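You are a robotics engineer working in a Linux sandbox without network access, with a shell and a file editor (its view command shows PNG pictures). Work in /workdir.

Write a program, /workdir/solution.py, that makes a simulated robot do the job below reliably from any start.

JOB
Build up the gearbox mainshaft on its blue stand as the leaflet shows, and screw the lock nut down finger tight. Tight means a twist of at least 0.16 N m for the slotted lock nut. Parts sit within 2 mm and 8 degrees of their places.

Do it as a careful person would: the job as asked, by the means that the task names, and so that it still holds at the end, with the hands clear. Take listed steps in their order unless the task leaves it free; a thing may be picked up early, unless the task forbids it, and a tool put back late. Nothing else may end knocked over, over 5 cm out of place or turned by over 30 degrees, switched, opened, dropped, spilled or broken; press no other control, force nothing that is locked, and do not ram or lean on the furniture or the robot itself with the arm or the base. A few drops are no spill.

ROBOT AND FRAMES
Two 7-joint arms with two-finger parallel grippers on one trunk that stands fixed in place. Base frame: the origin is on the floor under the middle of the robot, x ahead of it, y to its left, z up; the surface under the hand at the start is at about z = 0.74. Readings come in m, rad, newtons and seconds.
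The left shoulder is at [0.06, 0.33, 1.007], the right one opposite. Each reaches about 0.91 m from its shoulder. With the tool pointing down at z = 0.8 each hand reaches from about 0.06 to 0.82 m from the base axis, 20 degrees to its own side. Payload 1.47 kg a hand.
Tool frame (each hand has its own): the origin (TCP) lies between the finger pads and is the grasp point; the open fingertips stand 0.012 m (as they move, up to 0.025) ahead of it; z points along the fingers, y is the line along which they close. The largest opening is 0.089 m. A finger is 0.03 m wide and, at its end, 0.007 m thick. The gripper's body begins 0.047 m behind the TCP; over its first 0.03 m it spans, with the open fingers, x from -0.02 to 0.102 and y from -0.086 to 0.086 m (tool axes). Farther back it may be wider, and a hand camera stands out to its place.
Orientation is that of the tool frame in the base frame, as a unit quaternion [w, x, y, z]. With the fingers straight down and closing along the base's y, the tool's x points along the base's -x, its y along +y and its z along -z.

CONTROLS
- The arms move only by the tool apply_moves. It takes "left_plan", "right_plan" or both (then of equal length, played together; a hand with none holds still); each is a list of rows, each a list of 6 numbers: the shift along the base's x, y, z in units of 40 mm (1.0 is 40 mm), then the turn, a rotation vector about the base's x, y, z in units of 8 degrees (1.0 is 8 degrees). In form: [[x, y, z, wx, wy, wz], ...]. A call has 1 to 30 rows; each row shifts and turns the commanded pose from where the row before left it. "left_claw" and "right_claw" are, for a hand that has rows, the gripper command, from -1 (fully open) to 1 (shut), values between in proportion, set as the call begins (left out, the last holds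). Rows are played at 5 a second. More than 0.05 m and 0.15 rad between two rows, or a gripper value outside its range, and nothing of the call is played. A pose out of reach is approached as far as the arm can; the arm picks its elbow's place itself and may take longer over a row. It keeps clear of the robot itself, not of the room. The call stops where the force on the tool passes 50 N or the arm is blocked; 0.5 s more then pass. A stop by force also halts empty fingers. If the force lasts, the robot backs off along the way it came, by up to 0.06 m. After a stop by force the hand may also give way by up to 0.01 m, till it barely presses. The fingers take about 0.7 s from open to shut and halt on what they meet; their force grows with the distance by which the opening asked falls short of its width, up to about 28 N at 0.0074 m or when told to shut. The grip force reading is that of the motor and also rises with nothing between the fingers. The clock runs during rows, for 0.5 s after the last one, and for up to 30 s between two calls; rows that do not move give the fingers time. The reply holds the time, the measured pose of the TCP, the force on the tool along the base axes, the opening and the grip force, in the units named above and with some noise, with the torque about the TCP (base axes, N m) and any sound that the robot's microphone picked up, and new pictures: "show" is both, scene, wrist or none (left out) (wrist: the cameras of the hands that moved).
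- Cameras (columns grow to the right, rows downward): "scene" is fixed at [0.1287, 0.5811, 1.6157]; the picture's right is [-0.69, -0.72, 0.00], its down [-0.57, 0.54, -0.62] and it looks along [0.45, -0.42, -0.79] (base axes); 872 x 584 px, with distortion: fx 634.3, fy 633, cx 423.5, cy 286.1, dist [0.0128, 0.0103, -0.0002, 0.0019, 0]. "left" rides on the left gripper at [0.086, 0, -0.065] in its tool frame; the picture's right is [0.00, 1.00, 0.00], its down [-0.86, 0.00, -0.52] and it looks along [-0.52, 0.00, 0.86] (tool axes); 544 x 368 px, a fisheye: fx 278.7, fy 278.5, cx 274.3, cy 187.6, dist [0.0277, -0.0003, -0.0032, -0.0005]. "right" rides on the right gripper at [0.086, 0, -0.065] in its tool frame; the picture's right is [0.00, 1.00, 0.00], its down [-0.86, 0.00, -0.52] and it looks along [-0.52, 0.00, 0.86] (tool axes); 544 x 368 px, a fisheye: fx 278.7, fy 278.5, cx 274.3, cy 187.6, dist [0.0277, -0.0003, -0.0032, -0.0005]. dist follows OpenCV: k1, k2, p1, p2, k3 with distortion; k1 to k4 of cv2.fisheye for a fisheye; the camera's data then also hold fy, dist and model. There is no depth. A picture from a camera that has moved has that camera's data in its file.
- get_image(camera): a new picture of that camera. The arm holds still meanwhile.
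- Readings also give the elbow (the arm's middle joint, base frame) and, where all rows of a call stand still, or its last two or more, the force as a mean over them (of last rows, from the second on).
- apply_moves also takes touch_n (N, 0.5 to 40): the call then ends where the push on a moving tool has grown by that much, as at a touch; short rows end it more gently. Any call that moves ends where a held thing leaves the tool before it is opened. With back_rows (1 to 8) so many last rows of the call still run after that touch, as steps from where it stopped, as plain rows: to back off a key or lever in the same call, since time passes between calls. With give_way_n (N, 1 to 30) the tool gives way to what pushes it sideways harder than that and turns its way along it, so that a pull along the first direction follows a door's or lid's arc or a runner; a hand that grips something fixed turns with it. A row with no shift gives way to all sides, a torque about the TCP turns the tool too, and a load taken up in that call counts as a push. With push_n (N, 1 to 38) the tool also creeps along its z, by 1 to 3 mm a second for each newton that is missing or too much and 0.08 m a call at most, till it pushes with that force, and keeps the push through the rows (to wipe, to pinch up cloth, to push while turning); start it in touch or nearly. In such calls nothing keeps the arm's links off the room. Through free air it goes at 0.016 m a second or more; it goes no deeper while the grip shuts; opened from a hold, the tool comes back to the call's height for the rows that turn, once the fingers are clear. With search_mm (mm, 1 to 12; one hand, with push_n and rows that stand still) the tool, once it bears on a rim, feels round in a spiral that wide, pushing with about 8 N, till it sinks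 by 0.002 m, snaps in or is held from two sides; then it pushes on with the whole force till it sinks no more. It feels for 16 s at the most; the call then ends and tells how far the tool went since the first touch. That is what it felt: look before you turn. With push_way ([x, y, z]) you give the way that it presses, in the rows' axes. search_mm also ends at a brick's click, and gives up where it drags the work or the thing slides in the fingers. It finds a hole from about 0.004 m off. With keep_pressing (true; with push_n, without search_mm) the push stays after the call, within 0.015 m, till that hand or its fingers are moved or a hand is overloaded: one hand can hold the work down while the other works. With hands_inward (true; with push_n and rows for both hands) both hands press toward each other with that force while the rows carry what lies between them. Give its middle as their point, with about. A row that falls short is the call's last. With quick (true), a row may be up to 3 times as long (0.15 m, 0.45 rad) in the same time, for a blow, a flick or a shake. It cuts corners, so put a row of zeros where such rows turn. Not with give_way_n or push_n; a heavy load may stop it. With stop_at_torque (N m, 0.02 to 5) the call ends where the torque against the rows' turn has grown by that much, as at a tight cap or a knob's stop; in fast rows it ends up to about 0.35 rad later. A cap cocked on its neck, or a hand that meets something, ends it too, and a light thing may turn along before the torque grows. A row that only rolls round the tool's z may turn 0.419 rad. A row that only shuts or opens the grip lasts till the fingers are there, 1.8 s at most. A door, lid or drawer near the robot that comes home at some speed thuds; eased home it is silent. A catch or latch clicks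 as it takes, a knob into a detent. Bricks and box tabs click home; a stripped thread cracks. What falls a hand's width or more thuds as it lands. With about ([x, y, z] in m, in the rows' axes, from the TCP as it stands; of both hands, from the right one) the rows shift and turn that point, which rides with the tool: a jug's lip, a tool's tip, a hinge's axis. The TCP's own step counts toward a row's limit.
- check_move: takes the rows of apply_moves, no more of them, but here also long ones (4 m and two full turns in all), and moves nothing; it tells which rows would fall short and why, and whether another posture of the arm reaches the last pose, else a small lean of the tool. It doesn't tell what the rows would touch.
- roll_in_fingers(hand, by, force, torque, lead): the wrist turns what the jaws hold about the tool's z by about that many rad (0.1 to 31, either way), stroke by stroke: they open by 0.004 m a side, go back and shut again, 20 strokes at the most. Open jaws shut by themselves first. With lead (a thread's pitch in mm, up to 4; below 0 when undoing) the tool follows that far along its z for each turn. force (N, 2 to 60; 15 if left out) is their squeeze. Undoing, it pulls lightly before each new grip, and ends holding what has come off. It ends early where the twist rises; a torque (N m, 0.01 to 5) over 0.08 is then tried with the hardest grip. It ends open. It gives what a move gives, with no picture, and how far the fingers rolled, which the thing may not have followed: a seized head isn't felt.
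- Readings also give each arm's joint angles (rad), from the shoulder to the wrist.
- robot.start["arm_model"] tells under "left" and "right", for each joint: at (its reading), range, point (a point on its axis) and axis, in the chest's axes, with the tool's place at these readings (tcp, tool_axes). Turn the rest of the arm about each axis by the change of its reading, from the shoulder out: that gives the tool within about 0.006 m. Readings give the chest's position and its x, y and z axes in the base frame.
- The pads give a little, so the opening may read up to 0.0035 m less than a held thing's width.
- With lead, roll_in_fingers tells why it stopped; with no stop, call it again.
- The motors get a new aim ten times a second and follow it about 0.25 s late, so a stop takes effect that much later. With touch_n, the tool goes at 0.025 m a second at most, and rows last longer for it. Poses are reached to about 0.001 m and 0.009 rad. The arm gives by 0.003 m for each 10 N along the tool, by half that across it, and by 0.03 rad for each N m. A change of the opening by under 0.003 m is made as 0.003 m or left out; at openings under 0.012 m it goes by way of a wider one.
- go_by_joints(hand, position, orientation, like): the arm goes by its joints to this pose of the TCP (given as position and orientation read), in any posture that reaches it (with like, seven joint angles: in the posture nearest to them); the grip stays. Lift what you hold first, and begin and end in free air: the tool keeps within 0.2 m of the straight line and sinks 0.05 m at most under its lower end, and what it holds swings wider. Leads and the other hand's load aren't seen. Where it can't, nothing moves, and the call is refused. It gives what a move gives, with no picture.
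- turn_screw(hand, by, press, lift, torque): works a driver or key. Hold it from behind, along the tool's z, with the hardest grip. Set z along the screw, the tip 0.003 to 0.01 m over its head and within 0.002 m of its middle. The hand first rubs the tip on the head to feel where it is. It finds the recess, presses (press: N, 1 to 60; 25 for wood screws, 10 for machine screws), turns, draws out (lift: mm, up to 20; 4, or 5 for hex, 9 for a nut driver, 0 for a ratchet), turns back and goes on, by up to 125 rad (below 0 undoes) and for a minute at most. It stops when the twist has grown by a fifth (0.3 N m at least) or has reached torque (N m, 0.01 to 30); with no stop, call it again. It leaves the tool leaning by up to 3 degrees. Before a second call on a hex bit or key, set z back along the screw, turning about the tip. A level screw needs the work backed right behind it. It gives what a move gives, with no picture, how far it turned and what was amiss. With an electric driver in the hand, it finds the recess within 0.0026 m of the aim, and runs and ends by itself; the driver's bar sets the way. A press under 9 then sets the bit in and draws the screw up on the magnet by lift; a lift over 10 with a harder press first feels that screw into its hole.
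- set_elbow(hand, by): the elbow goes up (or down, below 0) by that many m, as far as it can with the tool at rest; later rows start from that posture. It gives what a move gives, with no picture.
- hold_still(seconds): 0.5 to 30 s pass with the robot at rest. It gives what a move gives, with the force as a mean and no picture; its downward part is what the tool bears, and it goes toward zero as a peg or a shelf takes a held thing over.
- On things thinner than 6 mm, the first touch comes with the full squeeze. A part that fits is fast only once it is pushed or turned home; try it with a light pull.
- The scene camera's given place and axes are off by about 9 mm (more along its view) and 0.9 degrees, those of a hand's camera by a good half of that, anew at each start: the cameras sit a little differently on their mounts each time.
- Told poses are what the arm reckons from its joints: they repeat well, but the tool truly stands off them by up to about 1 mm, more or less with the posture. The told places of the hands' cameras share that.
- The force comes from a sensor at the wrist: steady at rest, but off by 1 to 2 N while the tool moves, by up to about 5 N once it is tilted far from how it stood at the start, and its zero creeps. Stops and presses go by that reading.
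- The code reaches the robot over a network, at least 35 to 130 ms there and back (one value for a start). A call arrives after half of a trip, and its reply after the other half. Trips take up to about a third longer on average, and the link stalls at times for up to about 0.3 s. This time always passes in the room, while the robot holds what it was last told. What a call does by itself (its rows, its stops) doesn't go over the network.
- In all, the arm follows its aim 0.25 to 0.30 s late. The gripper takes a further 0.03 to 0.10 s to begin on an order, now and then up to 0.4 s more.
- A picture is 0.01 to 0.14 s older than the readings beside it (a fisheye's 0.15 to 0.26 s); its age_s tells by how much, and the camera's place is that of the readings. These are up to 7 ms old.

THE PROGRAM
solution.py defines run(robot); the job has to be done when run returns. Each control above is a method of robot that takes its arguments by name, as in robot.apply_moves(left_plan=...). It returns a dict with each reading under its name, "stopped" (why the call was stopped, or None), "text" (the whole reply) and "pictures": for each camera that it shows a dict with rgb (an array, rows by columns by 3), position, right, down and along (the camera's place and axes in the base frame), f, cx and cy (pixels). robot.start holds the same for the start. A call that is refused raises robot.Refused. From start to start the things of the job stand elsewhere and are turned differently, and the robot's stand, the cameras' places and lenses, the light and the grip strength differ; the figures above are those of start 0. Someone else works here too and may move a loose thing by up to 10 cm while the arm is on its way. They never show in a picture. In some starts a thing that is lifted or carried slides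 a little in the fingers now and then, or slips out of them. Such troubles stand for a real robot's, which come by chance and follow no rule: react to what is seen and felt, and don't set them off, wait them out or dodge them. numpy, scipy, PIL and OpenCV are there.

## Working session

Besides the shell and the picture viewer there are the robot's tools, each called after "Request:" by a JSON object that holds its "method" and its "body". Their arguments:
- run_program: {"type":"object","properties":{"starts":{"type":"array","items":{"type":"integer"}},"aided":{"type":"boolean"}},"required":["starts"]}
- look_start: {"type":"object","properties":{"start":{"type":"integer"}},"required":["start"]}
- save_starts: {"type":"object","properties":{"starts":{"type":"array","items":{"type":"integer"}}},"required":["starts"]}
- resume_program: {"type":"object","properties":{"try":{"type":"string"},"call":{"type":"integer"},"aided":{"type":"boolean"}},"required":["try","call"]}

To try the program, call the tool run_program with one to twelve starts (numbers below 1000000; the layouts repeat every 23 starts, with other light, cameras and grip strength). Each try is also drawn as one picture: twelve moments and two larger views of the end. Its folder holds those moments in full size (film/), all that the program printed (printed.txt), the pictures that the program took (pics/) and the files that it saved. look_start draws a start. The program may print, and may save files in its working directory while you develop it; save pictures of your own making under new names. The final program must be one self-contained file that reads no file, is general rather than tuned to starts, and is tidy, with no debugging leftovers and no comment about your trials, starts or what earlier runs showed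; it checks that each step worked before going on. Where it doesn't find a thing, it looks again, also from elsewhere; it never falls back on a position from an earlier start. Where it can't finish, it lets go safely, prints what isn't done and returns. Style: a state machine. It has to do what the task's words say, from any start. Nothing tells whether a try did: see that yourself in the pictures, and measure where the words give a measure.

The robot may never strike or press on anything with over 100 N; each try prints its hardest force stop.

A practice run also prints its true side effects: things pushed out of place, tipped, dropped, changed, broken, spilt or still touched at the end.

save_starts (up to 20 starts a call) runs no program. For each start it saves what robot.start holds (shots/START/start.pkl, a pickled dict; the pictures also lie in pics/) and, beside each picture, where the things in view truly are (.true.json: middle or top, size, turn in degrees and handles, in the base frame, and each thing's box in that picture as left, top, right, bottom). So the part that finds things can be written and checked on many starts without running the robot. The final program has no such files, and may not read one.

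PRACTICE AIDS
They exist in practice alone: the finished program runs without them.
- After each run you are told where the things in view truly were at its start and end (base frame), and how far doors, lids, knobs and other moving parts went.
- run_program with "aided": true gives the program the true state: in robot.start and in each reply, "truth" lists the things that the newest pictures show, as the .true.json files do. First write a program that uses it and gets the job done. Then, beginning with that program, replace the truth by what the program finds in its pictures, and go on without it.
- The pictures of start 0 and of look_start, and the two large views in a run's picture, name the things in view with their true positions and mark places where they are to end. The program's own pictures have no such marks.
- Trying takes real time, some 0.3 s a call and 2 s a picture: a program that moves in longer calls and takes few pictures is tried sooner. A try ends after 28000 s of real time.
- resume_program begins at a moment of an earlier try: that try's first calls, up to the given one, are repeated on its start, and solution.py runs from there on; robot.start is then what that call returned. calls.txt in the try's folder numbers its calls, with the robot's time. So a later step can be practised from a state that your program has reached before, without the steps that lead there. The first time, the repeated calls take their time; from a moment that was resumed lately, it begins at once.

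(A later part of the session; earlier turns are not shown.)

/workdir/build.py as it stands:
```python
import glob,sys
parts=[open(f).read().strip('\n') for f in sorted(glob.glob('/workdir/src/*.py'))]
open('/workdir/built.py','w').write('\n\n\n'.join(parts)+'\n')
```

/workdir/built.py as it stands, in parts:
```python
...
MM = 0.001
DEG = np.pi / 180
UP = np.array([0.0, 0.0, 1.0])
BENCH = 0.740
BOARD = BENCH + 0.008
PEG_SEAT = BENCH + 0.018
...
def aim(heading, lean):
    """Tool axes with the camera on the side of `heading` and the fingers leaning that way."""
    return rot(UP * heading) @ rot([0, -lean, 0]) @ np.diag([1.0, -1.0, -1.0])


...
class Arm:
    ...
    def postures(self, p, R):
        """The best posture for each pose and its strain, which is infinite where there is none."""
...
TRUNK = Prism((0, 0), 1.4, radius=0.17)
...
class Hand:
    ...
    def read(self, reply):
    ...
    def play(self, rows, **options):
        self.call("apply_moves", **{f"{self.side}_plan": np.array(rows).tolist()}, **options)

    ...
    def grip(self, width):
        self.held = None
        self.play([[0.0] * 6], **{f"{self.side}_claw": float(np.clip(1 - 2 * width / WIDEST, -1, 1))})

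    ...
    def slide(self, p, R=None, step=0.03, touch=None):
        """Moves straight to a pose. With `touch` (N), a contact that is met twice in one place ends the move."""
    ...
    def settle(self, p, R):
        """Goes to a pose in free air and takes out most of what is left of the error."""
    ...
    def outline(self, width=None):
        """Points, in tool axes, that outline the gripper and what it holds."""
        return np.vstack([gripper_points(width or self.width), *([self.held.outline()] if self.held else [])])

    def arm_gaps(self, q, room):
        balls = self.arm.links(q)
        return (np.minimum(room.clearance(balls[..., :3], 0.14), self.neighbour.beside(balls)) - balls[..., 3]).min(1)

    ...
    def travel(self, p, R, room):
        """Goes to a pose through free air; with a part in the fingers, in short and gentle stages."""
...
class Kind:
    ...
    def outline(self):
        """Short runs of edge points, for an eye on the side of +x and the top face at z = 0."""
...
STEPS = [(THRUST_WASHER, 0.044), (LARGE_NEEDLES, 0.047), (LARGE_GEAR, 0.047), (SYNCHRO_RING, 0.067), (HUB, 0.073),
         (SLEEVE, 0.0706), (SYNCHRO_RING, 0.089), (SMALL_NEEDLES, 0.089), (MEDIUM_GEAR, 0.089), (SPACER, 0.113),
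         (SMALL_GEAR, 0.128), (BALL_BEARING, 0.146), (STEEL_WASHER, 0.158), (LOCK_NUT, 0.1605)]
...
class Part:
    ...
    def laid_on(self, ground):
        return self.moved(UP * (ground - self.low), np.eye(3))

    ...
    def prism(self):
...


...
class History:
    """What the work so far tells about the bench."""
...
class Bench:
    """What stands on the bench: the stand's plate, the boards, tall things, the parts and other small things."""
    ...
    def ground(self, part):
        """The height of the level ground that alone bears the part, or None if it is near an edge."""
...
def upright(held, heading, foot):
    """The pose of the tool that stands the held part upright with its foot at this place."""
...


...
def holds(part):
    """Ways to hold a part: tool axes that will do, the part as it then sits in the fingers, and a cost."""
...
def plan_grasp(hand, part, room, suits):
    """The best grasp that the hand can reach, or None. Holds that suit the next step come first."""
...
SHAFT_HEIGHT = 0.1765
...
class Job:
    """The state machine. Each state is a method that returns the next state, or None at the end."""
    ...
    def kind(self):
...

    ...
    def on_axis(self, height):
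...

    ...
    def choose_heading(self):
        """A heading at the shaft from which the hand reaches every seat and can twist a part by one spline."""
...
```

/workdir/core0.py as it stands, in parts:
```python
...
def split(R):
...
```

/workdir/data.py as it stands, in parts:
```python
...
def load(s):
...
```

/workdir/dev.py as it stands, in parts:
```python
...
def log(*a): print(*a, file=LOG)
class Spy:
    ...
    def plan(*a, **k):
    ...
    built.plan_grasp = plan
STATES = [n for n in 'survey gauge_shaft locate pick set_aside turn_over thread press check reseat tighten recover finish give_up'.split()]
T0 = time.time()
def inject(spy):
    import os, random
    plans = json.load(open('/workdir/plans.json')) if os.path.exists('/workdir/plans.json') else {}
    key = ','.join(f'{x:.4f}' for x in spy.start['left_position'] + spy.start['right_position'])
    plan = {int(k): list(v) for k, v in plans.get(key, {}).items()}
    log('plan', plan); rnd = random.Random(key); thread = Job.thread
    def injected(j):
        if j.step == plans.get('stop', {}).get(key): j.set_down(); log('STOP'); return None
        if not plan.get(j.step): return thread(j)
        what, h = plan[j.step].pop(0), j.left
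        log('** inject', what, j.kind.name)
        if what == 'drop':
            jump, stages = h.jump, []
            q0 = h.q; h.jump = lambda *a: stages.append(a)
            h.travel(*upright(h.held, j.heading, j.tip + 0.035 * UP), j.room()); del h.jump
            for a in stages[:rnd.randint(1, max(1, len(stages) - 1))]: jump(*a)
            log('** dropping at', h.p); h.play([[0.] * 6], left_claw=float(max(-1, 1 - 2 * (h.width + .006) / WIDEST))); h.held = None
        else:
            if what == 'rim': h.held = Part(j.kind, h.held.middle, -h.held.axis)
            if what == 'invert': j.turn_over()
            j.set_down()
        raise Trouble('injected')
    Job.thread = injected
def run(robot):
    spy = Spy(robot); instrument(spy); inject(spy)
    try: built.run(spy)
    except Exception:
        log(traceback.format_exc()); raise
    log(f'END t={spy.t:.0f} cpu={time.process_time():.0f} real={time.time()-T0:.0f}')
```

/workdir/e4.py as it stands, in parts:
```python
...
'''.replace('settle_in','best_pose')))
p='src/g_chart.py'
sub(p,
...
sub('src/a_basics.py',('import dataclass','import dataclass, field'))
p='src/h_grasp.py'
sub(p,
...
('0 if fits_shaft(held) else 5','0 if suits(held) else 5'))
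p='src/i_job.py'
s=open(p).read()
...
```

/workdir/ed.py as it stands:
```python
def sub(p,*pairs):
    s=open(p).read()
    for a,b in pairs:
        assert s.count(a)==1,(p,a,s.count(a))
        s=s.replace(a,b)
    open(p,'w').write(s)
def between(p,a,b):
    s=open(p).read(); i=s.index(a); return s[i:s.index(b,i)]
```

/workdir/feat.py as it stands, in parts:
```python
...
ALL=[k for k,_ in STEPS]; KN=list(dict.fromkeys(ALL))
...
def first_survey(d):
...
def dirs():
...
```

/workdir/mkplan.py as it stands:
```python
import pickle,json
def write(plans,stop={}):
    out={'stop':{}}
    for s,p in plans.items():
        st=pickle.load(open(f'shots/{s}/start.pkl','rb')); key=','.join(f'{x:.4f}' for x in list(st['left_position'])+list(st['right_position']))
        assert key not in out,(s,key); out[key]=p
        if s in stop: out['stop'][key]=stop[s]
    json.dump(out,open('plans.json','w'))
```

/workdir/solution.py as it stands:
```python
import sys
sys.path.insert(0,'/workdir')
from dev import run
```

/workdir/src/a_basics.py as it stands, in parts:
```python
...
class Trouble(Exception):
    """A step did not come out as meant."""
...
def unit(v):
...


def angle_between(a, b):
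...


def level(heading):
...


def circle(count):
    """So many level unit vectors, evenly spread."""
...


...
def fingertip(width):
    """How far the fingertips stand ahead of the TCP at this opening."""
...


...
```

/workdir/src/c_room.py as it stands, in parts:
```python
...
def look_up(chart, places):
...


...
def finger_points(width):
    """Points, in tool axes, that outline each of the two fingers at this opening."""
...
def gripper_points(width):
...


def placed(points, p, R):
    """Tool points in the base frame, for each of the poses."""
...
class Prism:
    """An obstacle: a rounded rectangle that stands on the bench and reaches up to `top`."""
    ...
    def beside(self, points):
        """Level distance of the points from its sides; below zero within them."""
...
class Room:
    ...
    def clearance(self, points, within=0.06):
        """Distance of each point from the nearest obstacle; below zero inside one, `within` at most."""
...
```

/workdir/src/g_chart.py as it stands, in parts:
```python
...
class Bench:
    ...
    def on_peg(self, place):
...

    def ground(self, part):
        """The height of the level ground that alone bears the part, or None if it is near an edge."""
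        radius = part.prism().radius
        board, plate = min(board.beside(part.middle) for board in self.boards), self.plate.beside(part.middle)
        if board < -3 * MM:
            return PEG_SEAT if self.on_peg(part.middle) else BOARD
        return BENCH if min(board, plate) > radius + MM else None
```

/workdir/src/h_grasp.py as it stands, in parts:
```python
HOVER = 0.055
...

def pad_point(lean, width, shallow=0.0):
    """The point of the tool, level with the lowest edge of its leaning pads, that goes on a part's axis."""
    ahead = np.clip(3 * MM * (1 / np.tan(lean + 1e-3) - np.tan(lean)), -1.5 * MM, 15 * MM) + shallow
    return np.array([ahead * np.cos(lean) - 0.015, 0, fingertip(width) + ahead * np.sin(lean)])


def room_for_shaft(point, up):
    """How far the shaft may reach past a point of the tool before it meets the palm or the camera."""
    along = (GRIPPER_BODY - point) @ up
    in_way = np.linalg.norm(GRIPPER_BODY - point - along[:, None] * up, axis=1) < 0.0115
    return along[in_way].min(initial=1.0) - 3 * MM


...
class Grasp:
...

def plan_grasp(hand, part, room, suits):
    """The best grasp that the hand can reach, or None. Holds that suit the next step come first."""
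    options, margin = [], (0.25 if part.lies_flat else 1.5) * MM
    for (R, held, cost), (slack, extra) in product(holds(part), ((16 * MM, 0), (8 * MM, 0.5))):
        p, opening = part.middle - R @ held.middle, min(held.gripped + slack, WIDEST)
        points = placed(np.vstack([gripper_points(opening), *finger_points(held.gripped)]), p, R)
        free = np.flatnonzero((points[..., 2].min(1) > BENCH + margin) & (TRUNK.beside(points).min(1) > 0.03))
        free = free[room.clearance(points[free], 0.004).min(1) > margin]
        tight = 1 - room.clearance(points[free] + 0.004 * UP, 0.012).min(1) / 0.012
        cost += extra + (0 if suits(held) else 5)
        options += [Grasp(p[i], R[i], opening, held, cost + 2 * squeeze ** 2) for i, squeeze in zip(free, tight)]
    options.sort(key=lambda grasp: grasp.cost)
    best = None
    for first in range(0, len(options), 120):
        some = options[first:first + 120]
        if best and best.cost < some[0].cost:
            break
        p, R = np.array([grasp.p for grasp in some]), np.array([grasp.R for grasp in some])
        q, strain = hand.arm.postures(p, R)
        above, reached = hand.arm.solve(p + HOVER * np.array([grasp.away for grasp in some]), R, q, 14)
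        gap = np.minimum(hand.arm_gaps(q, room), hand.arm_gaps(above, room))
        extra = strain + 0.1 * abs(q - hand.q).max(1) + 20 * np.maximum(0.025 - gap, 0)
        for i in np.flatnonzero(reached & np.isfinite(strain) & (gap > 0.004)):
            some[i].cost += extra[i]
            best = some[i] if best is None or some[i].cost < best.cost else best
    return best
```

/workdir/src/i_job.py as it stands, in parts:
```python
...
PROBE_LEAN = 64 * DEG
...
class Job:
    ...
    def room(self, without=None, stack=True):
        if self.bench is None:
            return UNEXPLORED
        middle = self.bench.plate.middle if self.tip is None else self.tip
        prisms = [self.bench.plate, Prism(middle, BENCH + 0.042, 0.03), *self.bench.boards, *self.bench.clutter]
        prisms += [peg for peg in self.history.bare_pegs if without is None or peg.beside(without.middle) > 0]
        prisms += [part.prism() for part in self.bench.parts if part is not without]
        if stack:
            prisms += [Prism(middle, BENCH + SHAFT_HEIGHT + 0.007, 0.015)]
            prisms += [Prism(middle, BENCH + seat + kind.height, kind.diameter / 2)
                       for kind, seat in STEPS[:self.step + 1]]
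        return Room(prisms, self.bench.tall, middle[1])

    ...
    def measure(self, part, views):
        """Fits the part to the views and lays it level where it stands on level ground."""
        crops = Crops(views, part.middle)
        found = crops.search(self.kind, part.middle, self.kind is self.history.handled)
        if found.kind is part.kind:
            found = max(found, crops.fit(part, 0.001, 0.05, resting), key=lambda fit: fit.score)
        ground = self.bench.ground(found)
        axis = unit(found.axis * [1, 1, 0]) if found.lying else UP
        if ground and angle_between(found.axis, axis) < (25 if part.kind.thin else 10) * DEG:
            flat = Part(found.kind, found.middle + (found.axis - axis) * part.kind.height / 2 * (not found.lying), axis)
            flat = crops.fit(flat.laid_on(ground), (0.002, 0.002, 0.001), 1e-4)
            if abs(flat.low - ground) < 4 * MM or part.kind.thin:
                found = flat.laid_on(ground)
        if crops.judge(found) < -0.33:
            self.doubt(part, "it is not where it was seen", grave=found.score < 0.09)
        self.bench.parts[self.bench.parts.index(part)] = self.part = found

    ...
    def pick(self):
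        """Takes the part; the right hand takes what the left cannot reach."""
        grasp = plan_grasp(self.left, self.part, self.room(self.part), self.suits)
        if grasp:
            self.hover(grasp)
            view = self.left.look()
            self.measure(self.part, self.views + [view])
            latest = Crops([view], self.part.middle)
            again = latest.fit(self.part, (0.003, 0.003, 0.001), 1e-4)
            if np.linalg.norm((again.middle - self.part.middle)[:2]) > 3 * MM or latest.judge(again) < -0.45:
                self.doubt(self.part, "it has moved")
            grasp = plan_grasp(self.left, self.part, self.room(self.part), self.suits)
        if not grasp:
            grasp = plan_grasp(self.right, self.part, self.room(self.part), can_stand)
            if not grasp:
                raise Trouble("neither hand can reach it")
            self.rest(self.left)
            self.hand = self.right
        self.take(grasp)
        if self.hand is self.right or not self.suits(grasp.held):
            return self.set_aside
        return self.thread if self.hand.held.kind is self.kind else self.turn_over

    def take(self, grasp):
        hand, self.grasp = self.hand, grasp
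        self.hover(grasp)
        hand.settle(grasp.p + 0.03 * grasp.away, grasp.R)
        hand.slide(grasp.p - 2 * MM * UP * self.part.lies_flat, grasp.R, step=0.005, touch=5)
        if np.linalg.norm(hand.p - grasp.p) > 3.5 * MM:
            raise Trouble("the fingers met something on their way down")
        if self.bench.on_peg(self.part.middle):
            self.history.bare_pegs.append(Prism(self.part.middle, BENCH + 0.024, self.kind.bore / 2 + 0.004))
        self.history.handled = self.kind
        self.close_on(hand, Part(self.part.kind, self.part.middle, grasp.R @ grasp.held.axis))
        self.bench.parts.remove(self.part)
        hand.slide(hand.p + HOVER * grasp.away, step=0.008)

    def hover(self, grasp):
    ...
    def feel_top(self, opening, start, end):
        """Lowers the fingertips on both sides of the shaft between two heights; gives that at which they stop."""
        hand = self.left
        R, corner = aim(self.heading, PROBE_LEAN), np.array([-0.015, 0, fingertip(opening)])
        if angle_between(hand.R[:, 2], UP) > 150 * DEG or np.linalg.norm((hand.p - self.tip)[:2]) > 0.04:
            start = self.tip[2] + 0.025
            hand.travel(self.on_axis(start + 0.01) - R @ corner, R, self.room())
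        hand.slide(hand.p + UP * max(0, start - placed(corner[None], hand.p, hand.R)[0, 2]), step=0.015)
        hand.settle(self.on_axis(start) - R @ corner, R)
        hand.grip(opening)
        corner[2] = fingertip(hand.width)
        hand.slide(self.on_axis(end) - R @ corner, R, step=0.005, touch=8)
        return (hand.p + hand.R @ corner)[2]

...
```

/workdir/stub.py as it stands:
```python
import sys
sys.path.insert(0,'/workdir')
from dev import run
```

View /workdir/v/m.jpg

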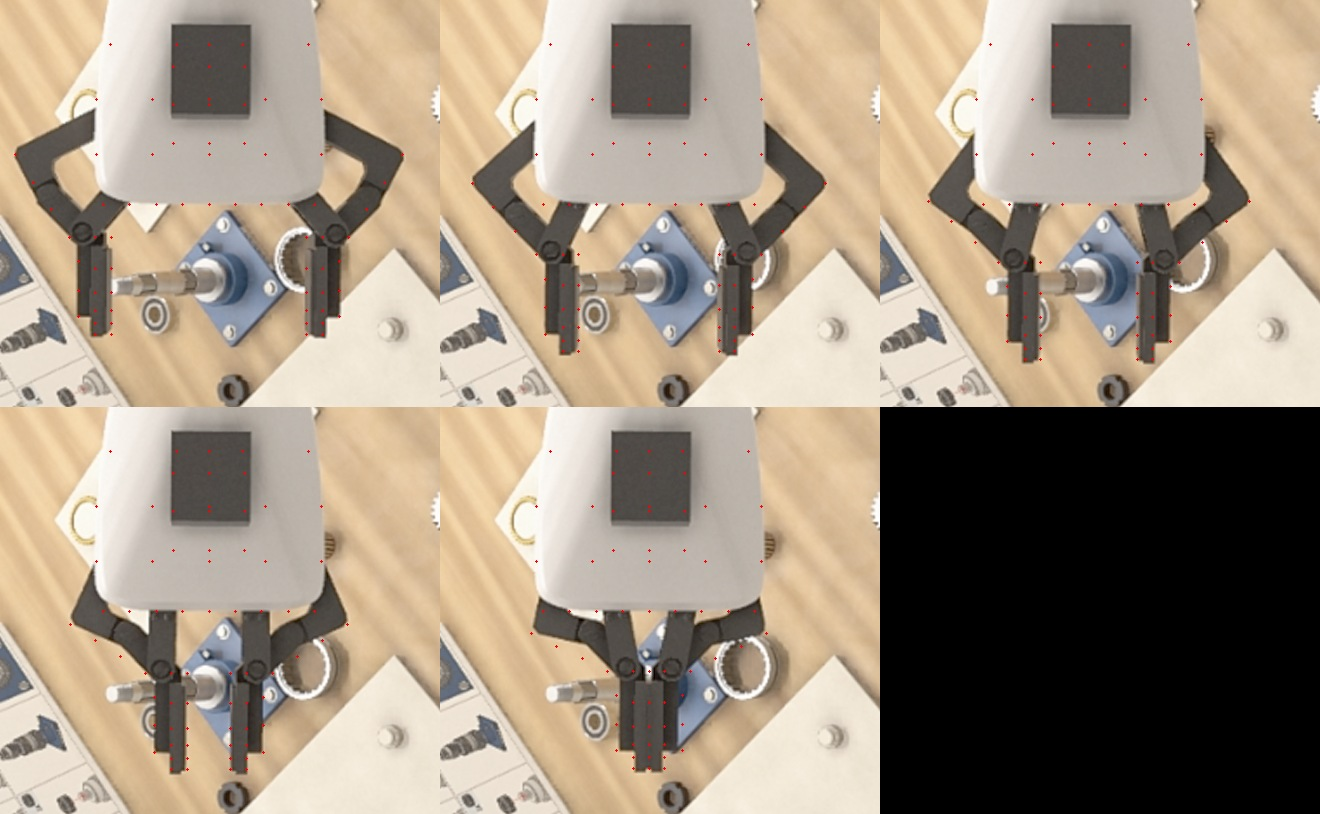

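```bash
cd /workdir; cat > bc.py <<'EOF'
"""Cached benches per layout, and a Job without a robot."""
from feat import *
BY={k.name:k for k in KN}
def bench(layout):
    f=f'cache/bench{layout}.pkl'
    if not os.path.exists(f):
        d=[d for d in dirs() if int(d.split('start')[-1])%23==layout][-1]
        B=Bench(first_survey(d),ALL,History()); D=dict(B.__dict__); D['parts']=[(p.kind.name,p.middle,p.axis) for p in B.parts]
        pickle.dump(D,open(f,'wb'))
    B=Bench.__new__(Bench); B.__dict__=pickle.load(open(f,'rb')); B.parts=[Part(BY[n],m,a) for n,m,a in B.parts]; return B
class Fake:
    start=pickle.load(open('shots/115/start.pkl','rb'))
def job(layout):
    j=Job(Fake); j.bench=bench(layout); j.tip=np.array([*j.bench.plate.middle,BENCH+SHAFT_HEIGHT]); j.heading=j.choose_heading(); return j
if __name__=='__main__':
    for L in STARTS[int(sys.argv[1])::2]:
        j=job(L); out=[]
        for j.step in range(14):
            p=min((p for p in j.bench.parts if p.kind is j.kind),key=lambda p:np.linalg.norm(p.middle-j.tip))
            g=j.bench.ground(p)
            q=p
            if g and (p.tilt<10*DEG or p.kind.thin): q=Part(p.kind,p.middle,UP).laid_on(g)
            room=j.room(p); gr=plan_grasp(j.left,q,room,j.suits); s='L'
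            if not gr: gr=plan_grasp(j.right,q,room,can_stand); s='R'
            out.append(f'{s}{gr.cost:.1f}' if gr else 'NONE'); j.bench.parts.remove(p)
        print(L,' '.join(out),flush=True)
EOF
(python3 bc.py 0 > o1.txt 2>&1 &) ; timeout 570 python3 bc.py 1 > o2.txt 2>&1; cat o1.txt o2.txt
```

```text
Traceback (most recent call last):
  File "/workdir/bc.py", line 17, in <module>
    j=job(L); out=[]
  File "/workdir/bc.py", line 14, in job
    j=Job(Fake); j.bench=bench(layout); j.tip=np.array([*j.bench.plate.middle,BENCH+SHAFT_HEIGHT]); j.heading=j.choose_heading(); return j
                         ~~~~~^^^^^^^^
  File "/workdir/bc.py", line 10, in bench
    B=Bench.__new__(Bench); B.__dict__=pickle.load(open(f,'rb')); B.parts=[Part(BY[n],m,a) for n,m,a in B.parts]; return B
                            ^^^^^^^^^^
TypeError: __dict__ must be set to a dictionary, not a 'Bench'
Traceback (most recent call last):
  File "/workdir/bc.py", line 17, in <module>
    j=job(L); out=[]
  File "/workdir/bc.py", line 14, in job
    j=Job(Fake); j.bench=bench(layout); j.tip=np.array([*j.bench.plate.middle,BENCH+SHAFT_HEIGHT]); j.heading=j.choose_heading(); return j
                         ~~~~~^^^^^^^^
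  File "/workdir/bc.py", line 10, in bench
    B=Bench.__new__(Bench); B.__dict__=pickle.load(open(f,'rb')); B.parts=[Part(BY[n],m,a) for n,m,a in B.parts]; return B
                            ^^^^^^^^^^
TypeError: __dict__ must be set to a dictionary, not a 'Bench'
```

```bash
cd /workdir; sed -i "s#cache/bench{layout}#cache/bn{layout}#" bc.py; (python3 bc.py 0 > o1.txt 2>&1 &) ; timeout 570 python3 bc.py 1 > o2.txt 2>&1; sleep 5; cat o1.txt o2.txt
```

```text
0 L0.6 L0.8 L0.6 L0.3 L0.8 L0.6 L0.3 L0.5 L0.4 L0.8 L0.7 L0.8 L0.1 L0.8
2 L0.3 L0.5 L0.8 L0.4 L0.4 L0.8 L0.2 L1.0 L0.7 L0.4 L0.8 L0.5 L0.1 L0.7
4 L0.3 L0.5 L0.6 L0.3 L1.0 L0.6 L0.2 L0.9 L0.5 L0.8 L0.6 L0.5 L0.1 L0.4
6 L0.3 L2.4 L0.8 L0.4 L0.5 L0.5 L0.3 L0.8 L0.4 L0.4 L0.6 L0.6 L0.1 L0.8
8 L0.3 L0.6 L0.7 L0.5 L0.8 L0.6 L0.3 L0.6 L0.6 L0.5 L0.5 L0.6 L0.1 L0.4
10 L0.3 L0.8 L0.5 L0.3 L0.8 L0.8 L0.2 L0.5 L1.1 R0.7 L0.6 L0.6 L0.1 L0.8
12 L0.3 L0.6 L0.8 L0.5 L0.5 L0.5 L0.3 L0.5 L0.6 L0.5 L0.8 L0.8 L0.1 L0.6
14 L0.4 L0.4 L1.9 L0.4 L0.8 L0.5 L0.4 L0.4 L0.5 L0.4 L0.7 L0.4 L0.2 L0.5
16 L0.4 R0.6 L0.6 L0.5 L0.8 L0.9 L0.3 L0.5 L0.6 L0.8 L0.8 L0.5 L0.1 L0.6
18 L0.4 L0.4 L0.8 L0.5 L0.5 L0.4 L0.4 L0.4 L0.5 L0.6 L0.8 L0.5 L0.2 L1.8
1 L0.3 L1.1 L0.8 L0.4 L0.4 L1.0 L0.2 L2.1 L0.4 L1.2 L0.6 L0.6 L0.1 L1.0
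3 L0.4 L0.5 L0.6 L0.5 L0.8 L0.8 L0.3 L0.5 L0.5 L0.5 L0.4 L0.8 L0.2 L0.8
5 L0.4 L0.5 L0.8 L0.4 L0.4 L0.5 L0.4 L2.0 L0.5 L1.1 L0.6 R0.5 L0.2 L0.8
7 L0.4 L0.4 L0.6 L0.4 L0.4 L0.4 L0.2 L0.5 L0.4 L0.5 L0.4 L0.5 L0.1 L0.8
9 L0.4 L0.4 L0.8 L0.4 L6.7 L0.5 L0.4 L0.7 L0.4 L0.4 L0.9 L0.4 L0.2 L0.7
11 L0.4 L8.4 L0.7 L0.4 L0.8 L0.5 L0.4 L0.9 L0.5 L0.4 L0.4 L0.4 L0.2 L0.8
13 L0.3 L0.5 L0.8 L0.3 L0.6 L0.5 L0.1 L7.6 L0.4 L0.4 L0.5 L0.8 L0.1 L0.8
15 L0.4 L0.6 L0.5 L0.4 L0.4 L0.8 L0.4 L0.4 L0.6 L1.2 L0.9 L0.4 L0.2 L0.5
17 L0.4 L0.4 L0.5 L0.5 L0.6 L0.8 L0.3 L0.8 L0.6 L0.5 L0.5 L0.9 L0.2 L0.4
19 L0.4 L0.4 L0.5 L0.4 L0.6 L0.5 L0.2 L0.9 L0.4 L0.4 L0.8 L0.4 L0.2 L0.9
22 L0.3 L0.6 L0.5 L0.4 L0.7 L0.8 L0.2 L0.6 L0.8 L0.5 L0.8 L0.4 L0.1 L0.6
```

```bash
cd /workdir; cat o1.txt | tail -1; cat > t38.py <<'EOF'
from bc import *
rng=np.random.default_rng(int(sys.argv[1])); import collections
res=collections.Counter(); fails=[]
t0=time.time()
while time.time()-t0<float(sys.argv[2]):
    L=int(rng.choice(STARTS)); j=job(L); step=int(rng.integers(14))
    for j.step in range(step+1):
        p=min((p for p in j.bench.parts if p.kind is j.kind),key=lambda p:np.linalg.norm(p.middle-j.tip)); j.bench.parts.remove(p)
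        if j.kind.thin: j.history.bare_pegs.append(Prism(p.middle,BENCH+0.024,j.kind.bore/2+0.004))
    k=j.kind; r=k.diameter/2
    for _ in range(4):
        c=(p.middle+rng.random()*(j.tip-p.middle)+rng.normal(0,.025,3))*[1,1,0]
        lying=rng.random()<(0.5 if k.tube else 0 if k.thin else .1)
        if np.linalg.norm((c-j.tip)[:2])<.022+r or any(o.beside(c)<r-.003 for o in [q.prism() for q in j.bench.parts]+j.history.bare_pegs+j.bench.clutter) or look_up(j.bench.tall,c[None])[0]<r: continue
        pr=min([j.bench.plate,*j.bench.boards],key=lambda b:b.beside(c)); d=pr.beside(c); top=min(pr.top,.75); axis=UP; g=top if d<0 else BENCH; how='flat'
        if lying: axis=level(rng.random()*6.28); how='lying'
        if 0<d<r:
            if lying: continue
            n=unit(np.array([pr.beside(c+[1e-4,0,0])-d,pr.beside(c+[0,1e-4,0])-d,0])); t=np.arctan2(top-BENCH,r+d); axis=UP*np.cos(t)+n*np.sin(t); how='lean'
        q=Part(k,c,axis).laid_on(g); j.bench.parts.append(q)
        room=j.room(q); gr=plan_grasp(j.left,q,room,j.suits) or plan_grasp(j.right,q,room,can_stand); j.bench.parts.remove(q)
        key=('thin' if k.thin else 'thick',how,'plate' if pr is j.bench.plate and d<r else '')
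        res[key,bool(gr)]+=1
        if not gr: fails.append((L,step,k.name,how,(c-j.tip)[:2].round(3),round(d,3),pr is j.bench.plate))
for key in sorted({k for k,_ in res}): print(key,res[key,True],'ok',res[key,False],'fail')
for f in fails[:25]: print(f)
EOF
(python3 t38.py 0 240 > o1.txt 2>&1 &) ; python3 t38.py 1 240 > o2.txt 2>&1; sleep 15; cat o1.txt o2.txt
```

```text
21 L0.3 L0.4 L0.8 L0.4 L0.8 NONE L0.7 L0.4 L0.4 L0.8 L0.8 L0.8 L0.1 L0.6
('thick', 'flat', '') 335 ok 5 fail
('thick', 'flat', 'plate') 22 ok 14 fail
('thick', 'lean', '') 57 ok 0 fail
('thick', 'lean', 'plate') 80 ok 9 fail
('thick', 'lying', '') 67 ok 4 fail
('thick', 'lying', 'plate') 9 ok 7 fail
('thin', 'flat', '') 136 ok 0 fail
('thin', 'flat', 'plate') 4 ok 11 fail
('thin', 'lean', '') 36 ok 0 fail
('thin', 'lean', 'plate') 25 ok 15 fail
(2, 10, 'small gear', 'lean', array([0.052, 0.014]), np.float64(0.01), True)
(16, 11, 'ball bearing', 'flat', array([0.031, 0.028]), np.float64(-0.012), True)
(4, 6, 'brass synchro ring', 'lean', array([ 0.009, -0.052]), np.float64(0.001), True)
(14, 7, 'small needle bearing', 'lying', array([-0.036, -0.023]), np.float64(-0.007), True)
(9, 9, 'black spacer', 'flat', array([-0.04 ,  0.014]), np.float64(-0.004), True)
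(21, 12, 'steel washer', 'lean', array([-0.023, -0.057]), np.float64(0.006), True)
(19, 3, 'brass synchro ring', 'flat', array([ 0.043, -0.049]), np.float64(-0.001), True)
(3, 1, 'large needle bearing', 'lying', array([-0.062, -0.003]), np.float64(0.018), True)
(0, 11, 'ball bearing', 'flat', array([ 0.067, -0.033]), np.float64(0.024), True)
(0, 11, 'ball bearing', 'lean', array([ 0.053, -0.009]), np.float64(0.01), True)
(10, 12, 'steel washer', 'flat', array([-0.025, -0.035]), np.float64(-0.015), True)
(14, 0, 'bronze thrust washer', 'lean', array([ 0.013, -0.055]), np.float64(0.004), True)
(22, 7, 'small needle bearing', 'lying', array([ 0.134, -0.075]), np.float64(0.087), False)
(9, 13, 'slotted lock nut', 'flat', array([-0.04, -0.01]), np.float64(-0.004), True)
(2, 13, 'slotted lock nut', 'lean', array([0.044, 0.019]), np.float64(0.002), True)
(2, 13, 'slotted lock nut', 'flat', array([0.028, 0.039]), np.float64(-0.011), True)
(0, 11, 'ball bearing', 'flat', array([ 0.068, -0.032]), np.float64(0.025), True)
(19, 12, 'steel washer', 'lean', array([-0.018, -0.052]), np.float64(0.001), True)
(8, 12, 'steel washer', 'flat', array([ 0.001, -0.042]), np.float64(-0.009), True)
(8, 12, 'steel washer', 'lean', array([-0.045, -0.048]), np.float64(0.003), True)
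(5, 12, 'steel washer', 'lean', array([-0.02 , -0.054]), np.float64(0.003), True)
(15, 1, 'large needle bearing', 'lying', array([ 0.007, -0.045]), np.float64(-0.004), True)
(1, 10, 'small gear', 'flat', array([0.193, 0.222]), np.float64(0.07), False)
(0, 11, 'ball bearing', 'lean', array([0.057, 0.008]), np.float64(0.013), True)
(13, 12, 'steel washer', 'flat', array([-0.019, -0.034]), np.float64(-0.017), True)
('thick', 'flat', '') 332 ok 3 fail
('thick', 'flat', 'plate') 30 ok 15 fail
('thick', 'lean', '') 34 ok 0 fail
('thick', 'lean', 'plate') 76 ok 6 fail
('thick', 'lying', '') 72 ok 5 fail
('thick', 'lying', 'plate') 5 ok 8 fail
('thin', 'flat', '') 138 ok 0 fail
('thin', 'flat', 'plate') 4 ok 16 fail
('thin', 'lean', '') 30 ok 0 fail
('thin', 'lean', 'plate') 17 ok 14 fail
(2, 13, 'slotted lock nut', 'flat', array([0.013, 0.042]), np.float64(-0.008), True)
(6, 11, 'ball bearing', 'flat', array([0.043, 0.019]), np.float64(-0.0), True)
(18, 7, 'small needle bearing', 'lying', array([0.063, 0.   ]), np.float64(0.02), True)
(8, 4, 'splined hub', 'lean', array([0.046, 0.024]), np.float64(0.004), True)
(21, 13, 'slotted lock nut', 'flat', array([0.024, 0.035]), np.float64(-0.015), True)
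(15, 12, 'steel washer', 'flat', array([-0.024, -0.047]), np.float64(-0.002), True)
(22, 7, 'small needle bearing', 'lying', array([ 0.11 , -0.114]), np.float64(0.046), False)
(19, 7, 'small needle bearing', 'flat', array([ 0.062, -0.028]), np.float64(0.019), True)
(14, 12, 'steel washer', 'flat', array([-0.027, -0.027]), np.float64(-0.016), True)
(14, 12, 'steel washer', 'lean', array([-0.01 , -0.064]), np.float64(0.013), True)
(7, 0, 'bronze thrust washer', 'flat', array([ 0.018, -0.048]), np.float64(-0.0), True)
(6, 9, 'black spacer', 'flat', array([0.041, 0.028]), np.float64(-0.003), True)
(6, 9, 'black spacer', 'flat', array([0.034, 0.034]), np.float64(-0.009), True)
(7, 3, 'brass synchro ring', 'lean', array([ 0.031, -0.049]), np.float64(0.001), True)
(3, 6, 'brass synchro ring', 'lean', array([ 0.053, -0.049]), np.float64(0.009), True)
(2, 13, 'slotted lock nut', 'flat', array([0.037, 0.033]), np.float64(-0.004), True)
(2, 13, 'slotted lock nut', 'flat', array([-0.013,  0.036]), np.float64(-0.013), True)
(11, 2, 'large gear', 'lean', array([ 0.06 , -0.023]), np.float64(0.018), True)
(15, 3, 'brass synchro ring', 'flat', array([ 0.04 , -0.037]), np.float64(-0.003), True)
(0, 11, 'ball bearing', 'lean', array([ 0.059, -0.023]), np.float64(0.016), True)
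(10, 9, 'black spacer', 'flat', array([ 0.026, -0.033]), np.float64(-0.015), True)
(6, 0, 'bronze thrust washer', 'lean', array([0.046, 0.004]), np.float64(0.002), True)
(19, 12, 'steel washer', 'flat', array([ 0.007, -0.038]), np.float64(-0.013), True)
(15, 0, 'bronze thrust washer', 'flat', array([ 0.039, -0.04 ]), np.float64(-0.004), True)
(18, 7, 'small needle bearing', 'lying', array([ 0.063, -0.019]), np.float64(0.02), True)
```

```bash
cd /workdir; grep -E 'measure|grasp|^==' runs/028_start205/log.txt | awk '/step 5 /{f=1} /step 6 /{f=0} f' | cut -c1-160; cat > t39.py <<'EOF'
from bc import *
j=job(21)
for j.step in range(6):
    p=min((p for p in j.bench.parts if p.kind is j.kind),key=lambda p:np.linalg.norm(p.middle-j.tip))
    if j.step<5: j.bench.parts.remove(p)
print(p.middle,p.tilt/DEG,p.axis,j.bench.plate,j.heading/DEG)
room=j.room(p); best=[]
for R,held,cost in holds(p):
  for slack in (.016,.008):
    P=p.middle-R@held.middle; G=np.vstack([gripper_points(held.gripped+slack),*finger_points(held.gripped)]); pts=placed(G,P,R)
    c=np.minimum(room.clearance(pts),pts[...,2]-BENCH); 
    for i in range(len(P)):
        if c[i].min()>-0.002:
            q,s=j.left.arm.postures(P[i],R[i])
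            if np.isfinite(s[0]): best.append((round(c[i].min()*1e3,1),round(np.arctan2(held.axis[0],-held.axis[2])/DEG),slack,round(cost,1),R[i][:,1].round(2),(G[c[i].argmin()]*1e3).round(),pts[i,c[i].argmin()],j.left.arm_gaps(q,room).round(3)))
for b in sorted(best,key=lambda b:-b[0])[:10]: print(*b)
EOF
python3 t39.py; grep -E 'touch_n' runs/028_start205/log.txt | grep -n 'p=\[0.70' | cut -c1-200 | head -3
```

```text
== locate step 5 grooved sleeve attempts 0 t=456 cpu=56 real=693
   measure grooved sleeve at [0.7037 0.0605 0.7573] tilt 11.4 score 0.41 | err [-1.3  0.5  1.3] true tilt 12 yaw 169.0
== pick step 5 grooved sleeve attempts 0 t=462 cpu=56 real=700
   grasp left lean 18 open 0.076 cost 7.79 p [0.7074 0.0605 0.7768] y [-0.81 -0.57  0.15]
   measure grooved sleeve at [0.7037 0.0597 0.7567] tilt 11.9 score 0.39 | err [-1.3 -0.3  0.7] true tilt 12 yaw 169.0
   grasp left lean 18 open 0.076 cost 7.70 p [0.7075 0.0604 0.7762] y [-0.79 -0.59  0.18]
== set_aside step 5 grooved sleeve attempts 0 t=478 cpu=57 real=713
== locate step 5 grooved sleeve attempts 1 t=496 cpu=57 real=729
   measure grooved sleeve at [0.4397 0.0786 0.7505] tilt 0.0 score 0.42 | err [-0.3  0.6  0.5] true tilt 0 yaw 103.0
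== pick step 5 grooved sleeve attempts 1 t=502 cpu=58 real=734
   grasp left lean 50 open 0.076 cost 0.36 p [0.4421 0.0832 0.7678] y [-0.89  0.45 -0.  ]
   measure grooved sleeve at [0.4397 0.0784 0.7505] tilt 0.0 score 0.36 | err [-0.3  0.4  0.5] true tilt 0 yaw 103.0
   grasp left lean 50 open 0.076 cost 0.35 p [0.4424 0.0828 0.7679] y [-0.85  0.53  0.  ]
== thread step 5 grooved sleeve attempts 1 t=518 cpu=59 real=749
== check step 5 grooved sleeve attempts 1 t=536 cpu=59 real=784
[0.704 0.06  0.756] 11.243589452101288 [0.195 0.003 0.981] Prism(middle=(np.float64(0.6394622823868936), np.float64(0.07730248597901726)), top=0.753, radius=0.0, half=(np.float64(0.042831691045896104), np.float64(0.05160461470916186)), yaw=np.float64(-0.05294477389586593)) -100.0
1.6 18 0.016 1.9 [ 0.19 -0.98 -0.03] [-53. -16. -75.] [0.645 0.062 0.848] [-0.001]
1.6 18 0.008 1.9 [ 0.19 -0.98 -0.03] [-53. -16. -75.] [0.645 0.062 0.848] [-0.001]
-1.4 18 0.016 1.5 [ 0.19 -0.98 -0.03] [ -37.  -45. -150.] [0.646 0.089 0.922] [-0.004]
-1.4 18 0.008 1.5 [ 0.19 -0.98 -0.03] [ -37.  -45. -150.] [0.646 0.089 0.922] [-0.004]
-1.7 18 0.016 1.2 [ 0.19 -0.98 -0.03] [ -37.  -45. -150.] [0.646 0.089 0.919] [-0.006]
-1.7 18 0.008 1.2 [ 0.19 -0.98 -0.03] [ -37.  -45. -150.] [0.646 0.089 0.919] [-0.006]
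28:  #334 t=474.1 l apply_ {'touch_n': 5, 'd': [-4.6, -3.2, -29.8, 0.1, 0.3, 0.0], 'n': 7} -> p=[0.7068 0.0598 0.7758] w=0.0760 F=[-0.6 -0.2  0.3] T=[ 0.03 -0.1   0.02] 
```

```bash
cd /workdir; cat > /tmp/e.py <<'EOF'
from ed import *
sub('src/g_chart.py',
(open('src/g_chart.py').read()[open('src/g_chart.py').read().index('    def ground('):],'''    def ground(self, part):
        """The height of the ground under the part, and by how much a part that rests on it alone may seem to lean."""
        board, plate = min(board.beside(part.middle) for board in self.boards), self.plate.beside(part.middle)
        slack, edge = (25 if part.kind.thin else 10) * DEG, min(board, plate) - part.prism().radius
        if board < -3 * MM:
            return PEG_SEAT if self.on_peg(part.middle) else BOARD, slack
        return BENCH, slack if edge > MM else 4.5 * DEG if edge > -4 * MM else 0.0
'''))
s=open('src/h_grasp.py').read()
i=s.index('def plan_grasp'); k=s.index('    options.sort(')
s=s[:i]+'''def handiest(hand, options, room):
    """The cheapest of these grasps that the arm can reach, or None."""
'''+s[k:].rstrip()+'\n\n\n'+s[i:k]+'''    return handiest(hand, options, room)


def plan_drag(hand, part, room):
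    """A pose of the shut fingertips in the part's bore or on its face, and a level shift to where there is room."""
    shifts, top = 0.05 * circle(12), np.array([*part.middle[:2], part.prism().top])
    freedom = room.clearance(np.array([*top[:2], BENCH]) + np.linspace(0.4, 1, 3)[:, None, None] * shifts).sum(0)
    R = np.array([aim(heading * DEG, lean * DEG) for heading, lean in product(range(0, 360, 15), (35, 50, 62))])
    offsets = [0.0] if part.lying else [0.0, (part.kind.bore + part.kind.diameter) / 4]
    for shift in shifts[np.argsort(-freedom)[:4]]:
        options = []
        for cost, offset in enumerate(offsets):
            p = top + offset * unit(shift) - R @ lowest_edge(0)
            points = placed(gripper_points(0), p + 4 * MM * UP, R) + np.linspace(0, shift, 3)[:, None, None]
            free = (room.clearance(points, 0.004) > 2 * MM) & (TRUNK.beside(points) > 0.03)
            options += [Grasp(p[i], R[i], 0.0, None, 2.0 * cost) for i in np.flatnonzero(free.all((0, 2)))]
        if best := handiest(hand, options, room):
            return best, shift
    raise Trouble("neither hand can reach it")
'''
open('src/h_grasp.py','w').write(s)
sub('src/h_grasp.py',
(between('src/h_grasp.py','def pad_point','def room_for_shaft'),'''def lowest_edge(width):
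    """The point of the tool midway between the lowest corners of its leaning pads."""
    return np.array([-0.015, 0, fingertip(width)])


def pad_point(lean, width, shallow=0.0):
    """The point of the tool, level with the lowest edge of its leaning pads, that goes on a part's axis."""
    ahead = np.clip(3 * MM * (1 / np.tan(lean + 1e-3) - np.tan(lean)), -1.5 * MM, 15 * MM) + shallow
    return lowest_edge(width) + ahead * np.array([np.cos(lean), 0, np.sin(lean)])


'''))
sub('src/i_job.py',
('for kind, seat in STEPS[:self.step + 1]]','for kind, seat in STEPS[:self.step + self.threaded]]'),
('''        ground = self.bench.ground(found)
        axis = unit(found.axis * [1, 1, 0]) if found.lying else UP
        if ground and angle_between(found.axis, axis) < (25 if part.kind.thin else 10) * DEG:
''','''        ground, slack = self.bench.ground(found)
        axis = unit(found.axis * [1, 1, 0]) if found.lying else UP
        if angle_between(found.axis, axis) < slack:
'''),
('''                raise Trouble("neither hand can reach it")
''','''                return self.drag
'''),
('''    def take(self, grasp):''','''    def drag(self):
        """Draws a part that cannot be gripped where it lies into the open, with the shut fingertips."""
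        hand, part = self.left, self.part
        touch, shift = plan_drag(hand, part, self.room(part))
        self.hover(touch)
        hand.settle(touch.p + 0.015 * UP, touch.R)
        hand.slide(touch.p - UP * (part.prism().top - part.low + 2 * MM), touch.R, step=0.004, touch=4)
        hand.play([[*shift / 25 / 0.04, 0, 0, 0]] * 25, push_n=4, push_way=[0, 0, -1], touch_n=15)
        hand.slide(hand.p + HOVER * UP)
        self.history.handled = self.kind
        self.attempts += 1
        return self.survey

    def take(self, grasp):'''),
('''        R, corner = aim(self.heading, PROBE_LEAN), np.array([-0.015, 0, fingertip(opening)])''','''        R, corner = aim(self.heading, PROBE_LEAN), lowest_edge(opening)'''),
('''        corner[2] = fingertip(hand.width)''','''        corner = lowest_edge(hand.width)'''),
)
sub('bc.py',('''g=j.bench.ground(p)''','''g,sl=j.bench.ground(p)'''),('if g and (p.tilt<10*DEG or p.kind.thin)','if p.tilt<sl'))
sub('t38.py',('''j.bench.parts.remove(q)
''','''j.bench.parts.remove(q)
        if not gr:
            try: d_,sh=plan_drag(j.left,q,room); res[('drag',int(d_.cost>=2)),True]+=1; gr=True
            except Trouble: pass
'''))
EOF
PYTHONPATH=. python3 /tmp/e.py; python3 build.py; python3 t39.py | head -4; (python3 t38.py 0 150 > o1.txt 2>&1 &) ; python3 t38.py 1 150 > o2.txt 2>&1; sleep 10; cat o1.txt o2.txt
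```

```text
[0.704 0.06  0.756] 11.243589452101288 [0.195 0.003 0.981] Prism(middle=(np.float64(0.6394622823868936), np.float64(0.07730248597901726)), top=0.753, radius=0.0, half=(np.float64(0.042831691045896104), np.float64(0.05160461470916186)), yaw=np.float64(-0.05294477389586593)) -100.0
1.6 18 0.016 1.9 [ 0.19 -0.98 -0.03] [-53. -16. -75.] [0.645 0.062 0.848] [-0.001]
1.6 18 0.008 1.9 [ 0.19 -0.98 -0.03] [-53. -16. -75.] [0.645 0.062 0.848] [-0.001]
0.1 18 0.016 1.9 [ 0.51 -0.86 -0.1 ] [-20. -48. -47.] [0.664 0.084 0.828] [0.011]
('drag', 0) 27 ok 0 fail
('drag', 1) 12 ok 0 fail
('thick', 'flat', '') 241 ok 0 fail
('thick', 'flat', 'plate') 24 ok 0 fail
('thick', 'lean', '') 40 ok 0 fail
('thick', 'lean', 'plate') 61 ok 0 fail
('thick', 'lying', '') 44 ok 0 fail
('thick', 'lying', 'plate') 6 ok 2 fail
('thin', 'flat', '') 98 ok 0 fail
('thin', 'flat', 'plate') 8 ok 0 fail
('thin', 'lean', '') 23 ok 0 fail
('thin', 'lean', 'plate') 34 ok 0 fail
(14, 7, 'small needle bearing', 'lying', array([-0.036, -0.023]), np.float64(-0.007), True)
(21, 11, 'ball bearing', 'lying', array([-0.039, -0.024]), np.float64(-0.005), True)
('drag', 0) 30 ok 0 fail
('drag', 1) 15 ok 0 fail
('thick', 'flat', '') 246 ok 0 fail
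('thick', 'flat', 'plate') 32 ok 0 fail
('thick', 'lean', '') 22 ok 0 fail
('thick', 'lean', 'plate') 55 ok 0 fail
('thick', 'lying', '') 43 ok 0 fail
('thick', 'lying', 'plate') 6 ok 1 fail
('thin', 'flat', '') 102 ok 0 fail
('thin', 'flat', 'plate') 14 ok 0 fail
('thin', 'lean', '') 18 ok 0 fail
('thin', 'lean', 'plate') 22 ok 0 fail
(16, 7, 'small needle bearing', 'lying', array([-0.04 , -0.021]), np.float64(-0.003), True)
```

```bash
cd /workdir; cat > /tmp/e.py <<'EOF'
from ed import *
sub('dev.py',
("locate pick set_aside","locate pick drag set_aside"),
(between('dev.py',"            jump, stages = h.jump, []","            log('** dropping"),'''            class Done(Exception): pass
            jump, left = h.jump, [rnd.uniform(0.06, 0.16)]
            def cut(*a):
                jump(*a)
                if np.linalg.norm((h.p - j.tip)[:2]) < left[0]: raise Done
            h.jump = cut
            try: h.travel(*upright(h.held, j.heading, j.tip + 0.035 * UP), j.room())
            except Done: pass
            del h.jump
'''),
('''        else:
            if what == 'rim\'''','''        elif what == 'plate':
            room, best = j.room(), None
            off = (0.036 if j.step > 2 else 0.033) + j.kind.diameter / 2
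            for z in np.arange(0.757, 0.92, 0.01):
                c = [upright(h.held, hd, j.on_axis(z) + off * level(a)) for a in [rnd.uniform(0, 6.28) for _ in range(4)] for hd in np.arange(24) * 15 * DEG]
                p, R = map(np.array, zip(*c)); q, s = h.arm.postures(p, R)
                ok = np.isfinite(s) & (s < 1) & (room.clearance(placed(h.outline(h.width + .008), p, R)).min(1) > 2 * MM) & (h.arm_gaps(q, room) > .01)
                if ok.any(): best = p[ok.argmax()], R[ok.argmax()]; break
            h.travel(best[0] + 0.05 * UP, best[1], room); h.slide(*best, step=.008, touch=5)
            log('** releasing at', j.foot - j.tip); h.grip(h.width + .008); h.slide(h.p + 0.05 * UP)
        else:
            if what == 'rim\''''),
('''    Job.thread = injected''','''    Job.thread = injected
    pick = Job.pick
    def forced(j):
        if plan.get(j.step, [0])[:1] != ['drag']: return pick(j)
        plan[j.step].pop(0); log('** inject drag', j.kind.name, j.part.middle); return j.drag
    Job.pick = forced'''))
EOF
PYTHONPATH=. python3 /tmp/e.py; python3 - <<'EOF'
import mkplan
mkplan.write({
115:{0:['plate'],1:['drag'],3:['plate'],7:['plate'],11:['plate'],12:['plate']},
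116:{0:['flat'],2:['drag'],5:['rim'],6:['flat','drag'],13:['invert']},
117:{1:['plate'],4:['drag'],6:['plate'],9:['plate'],12:['flat','drag'],13:['plate']},
118:{2:['rim'],8:['rim'],10:['plate'],13:['rim']},
119:{0:['flat','drag'],2:['plate'],5:['plate'],7:['drag'],8:['plate'],11:['drag']},
120:{1:['drop'],3:['drop'],4:['plate'],9:['drag'],12:['drop'],13:['drag']},
})
EOF
cmp stub.py solution.py
```

```text
(no output)
```

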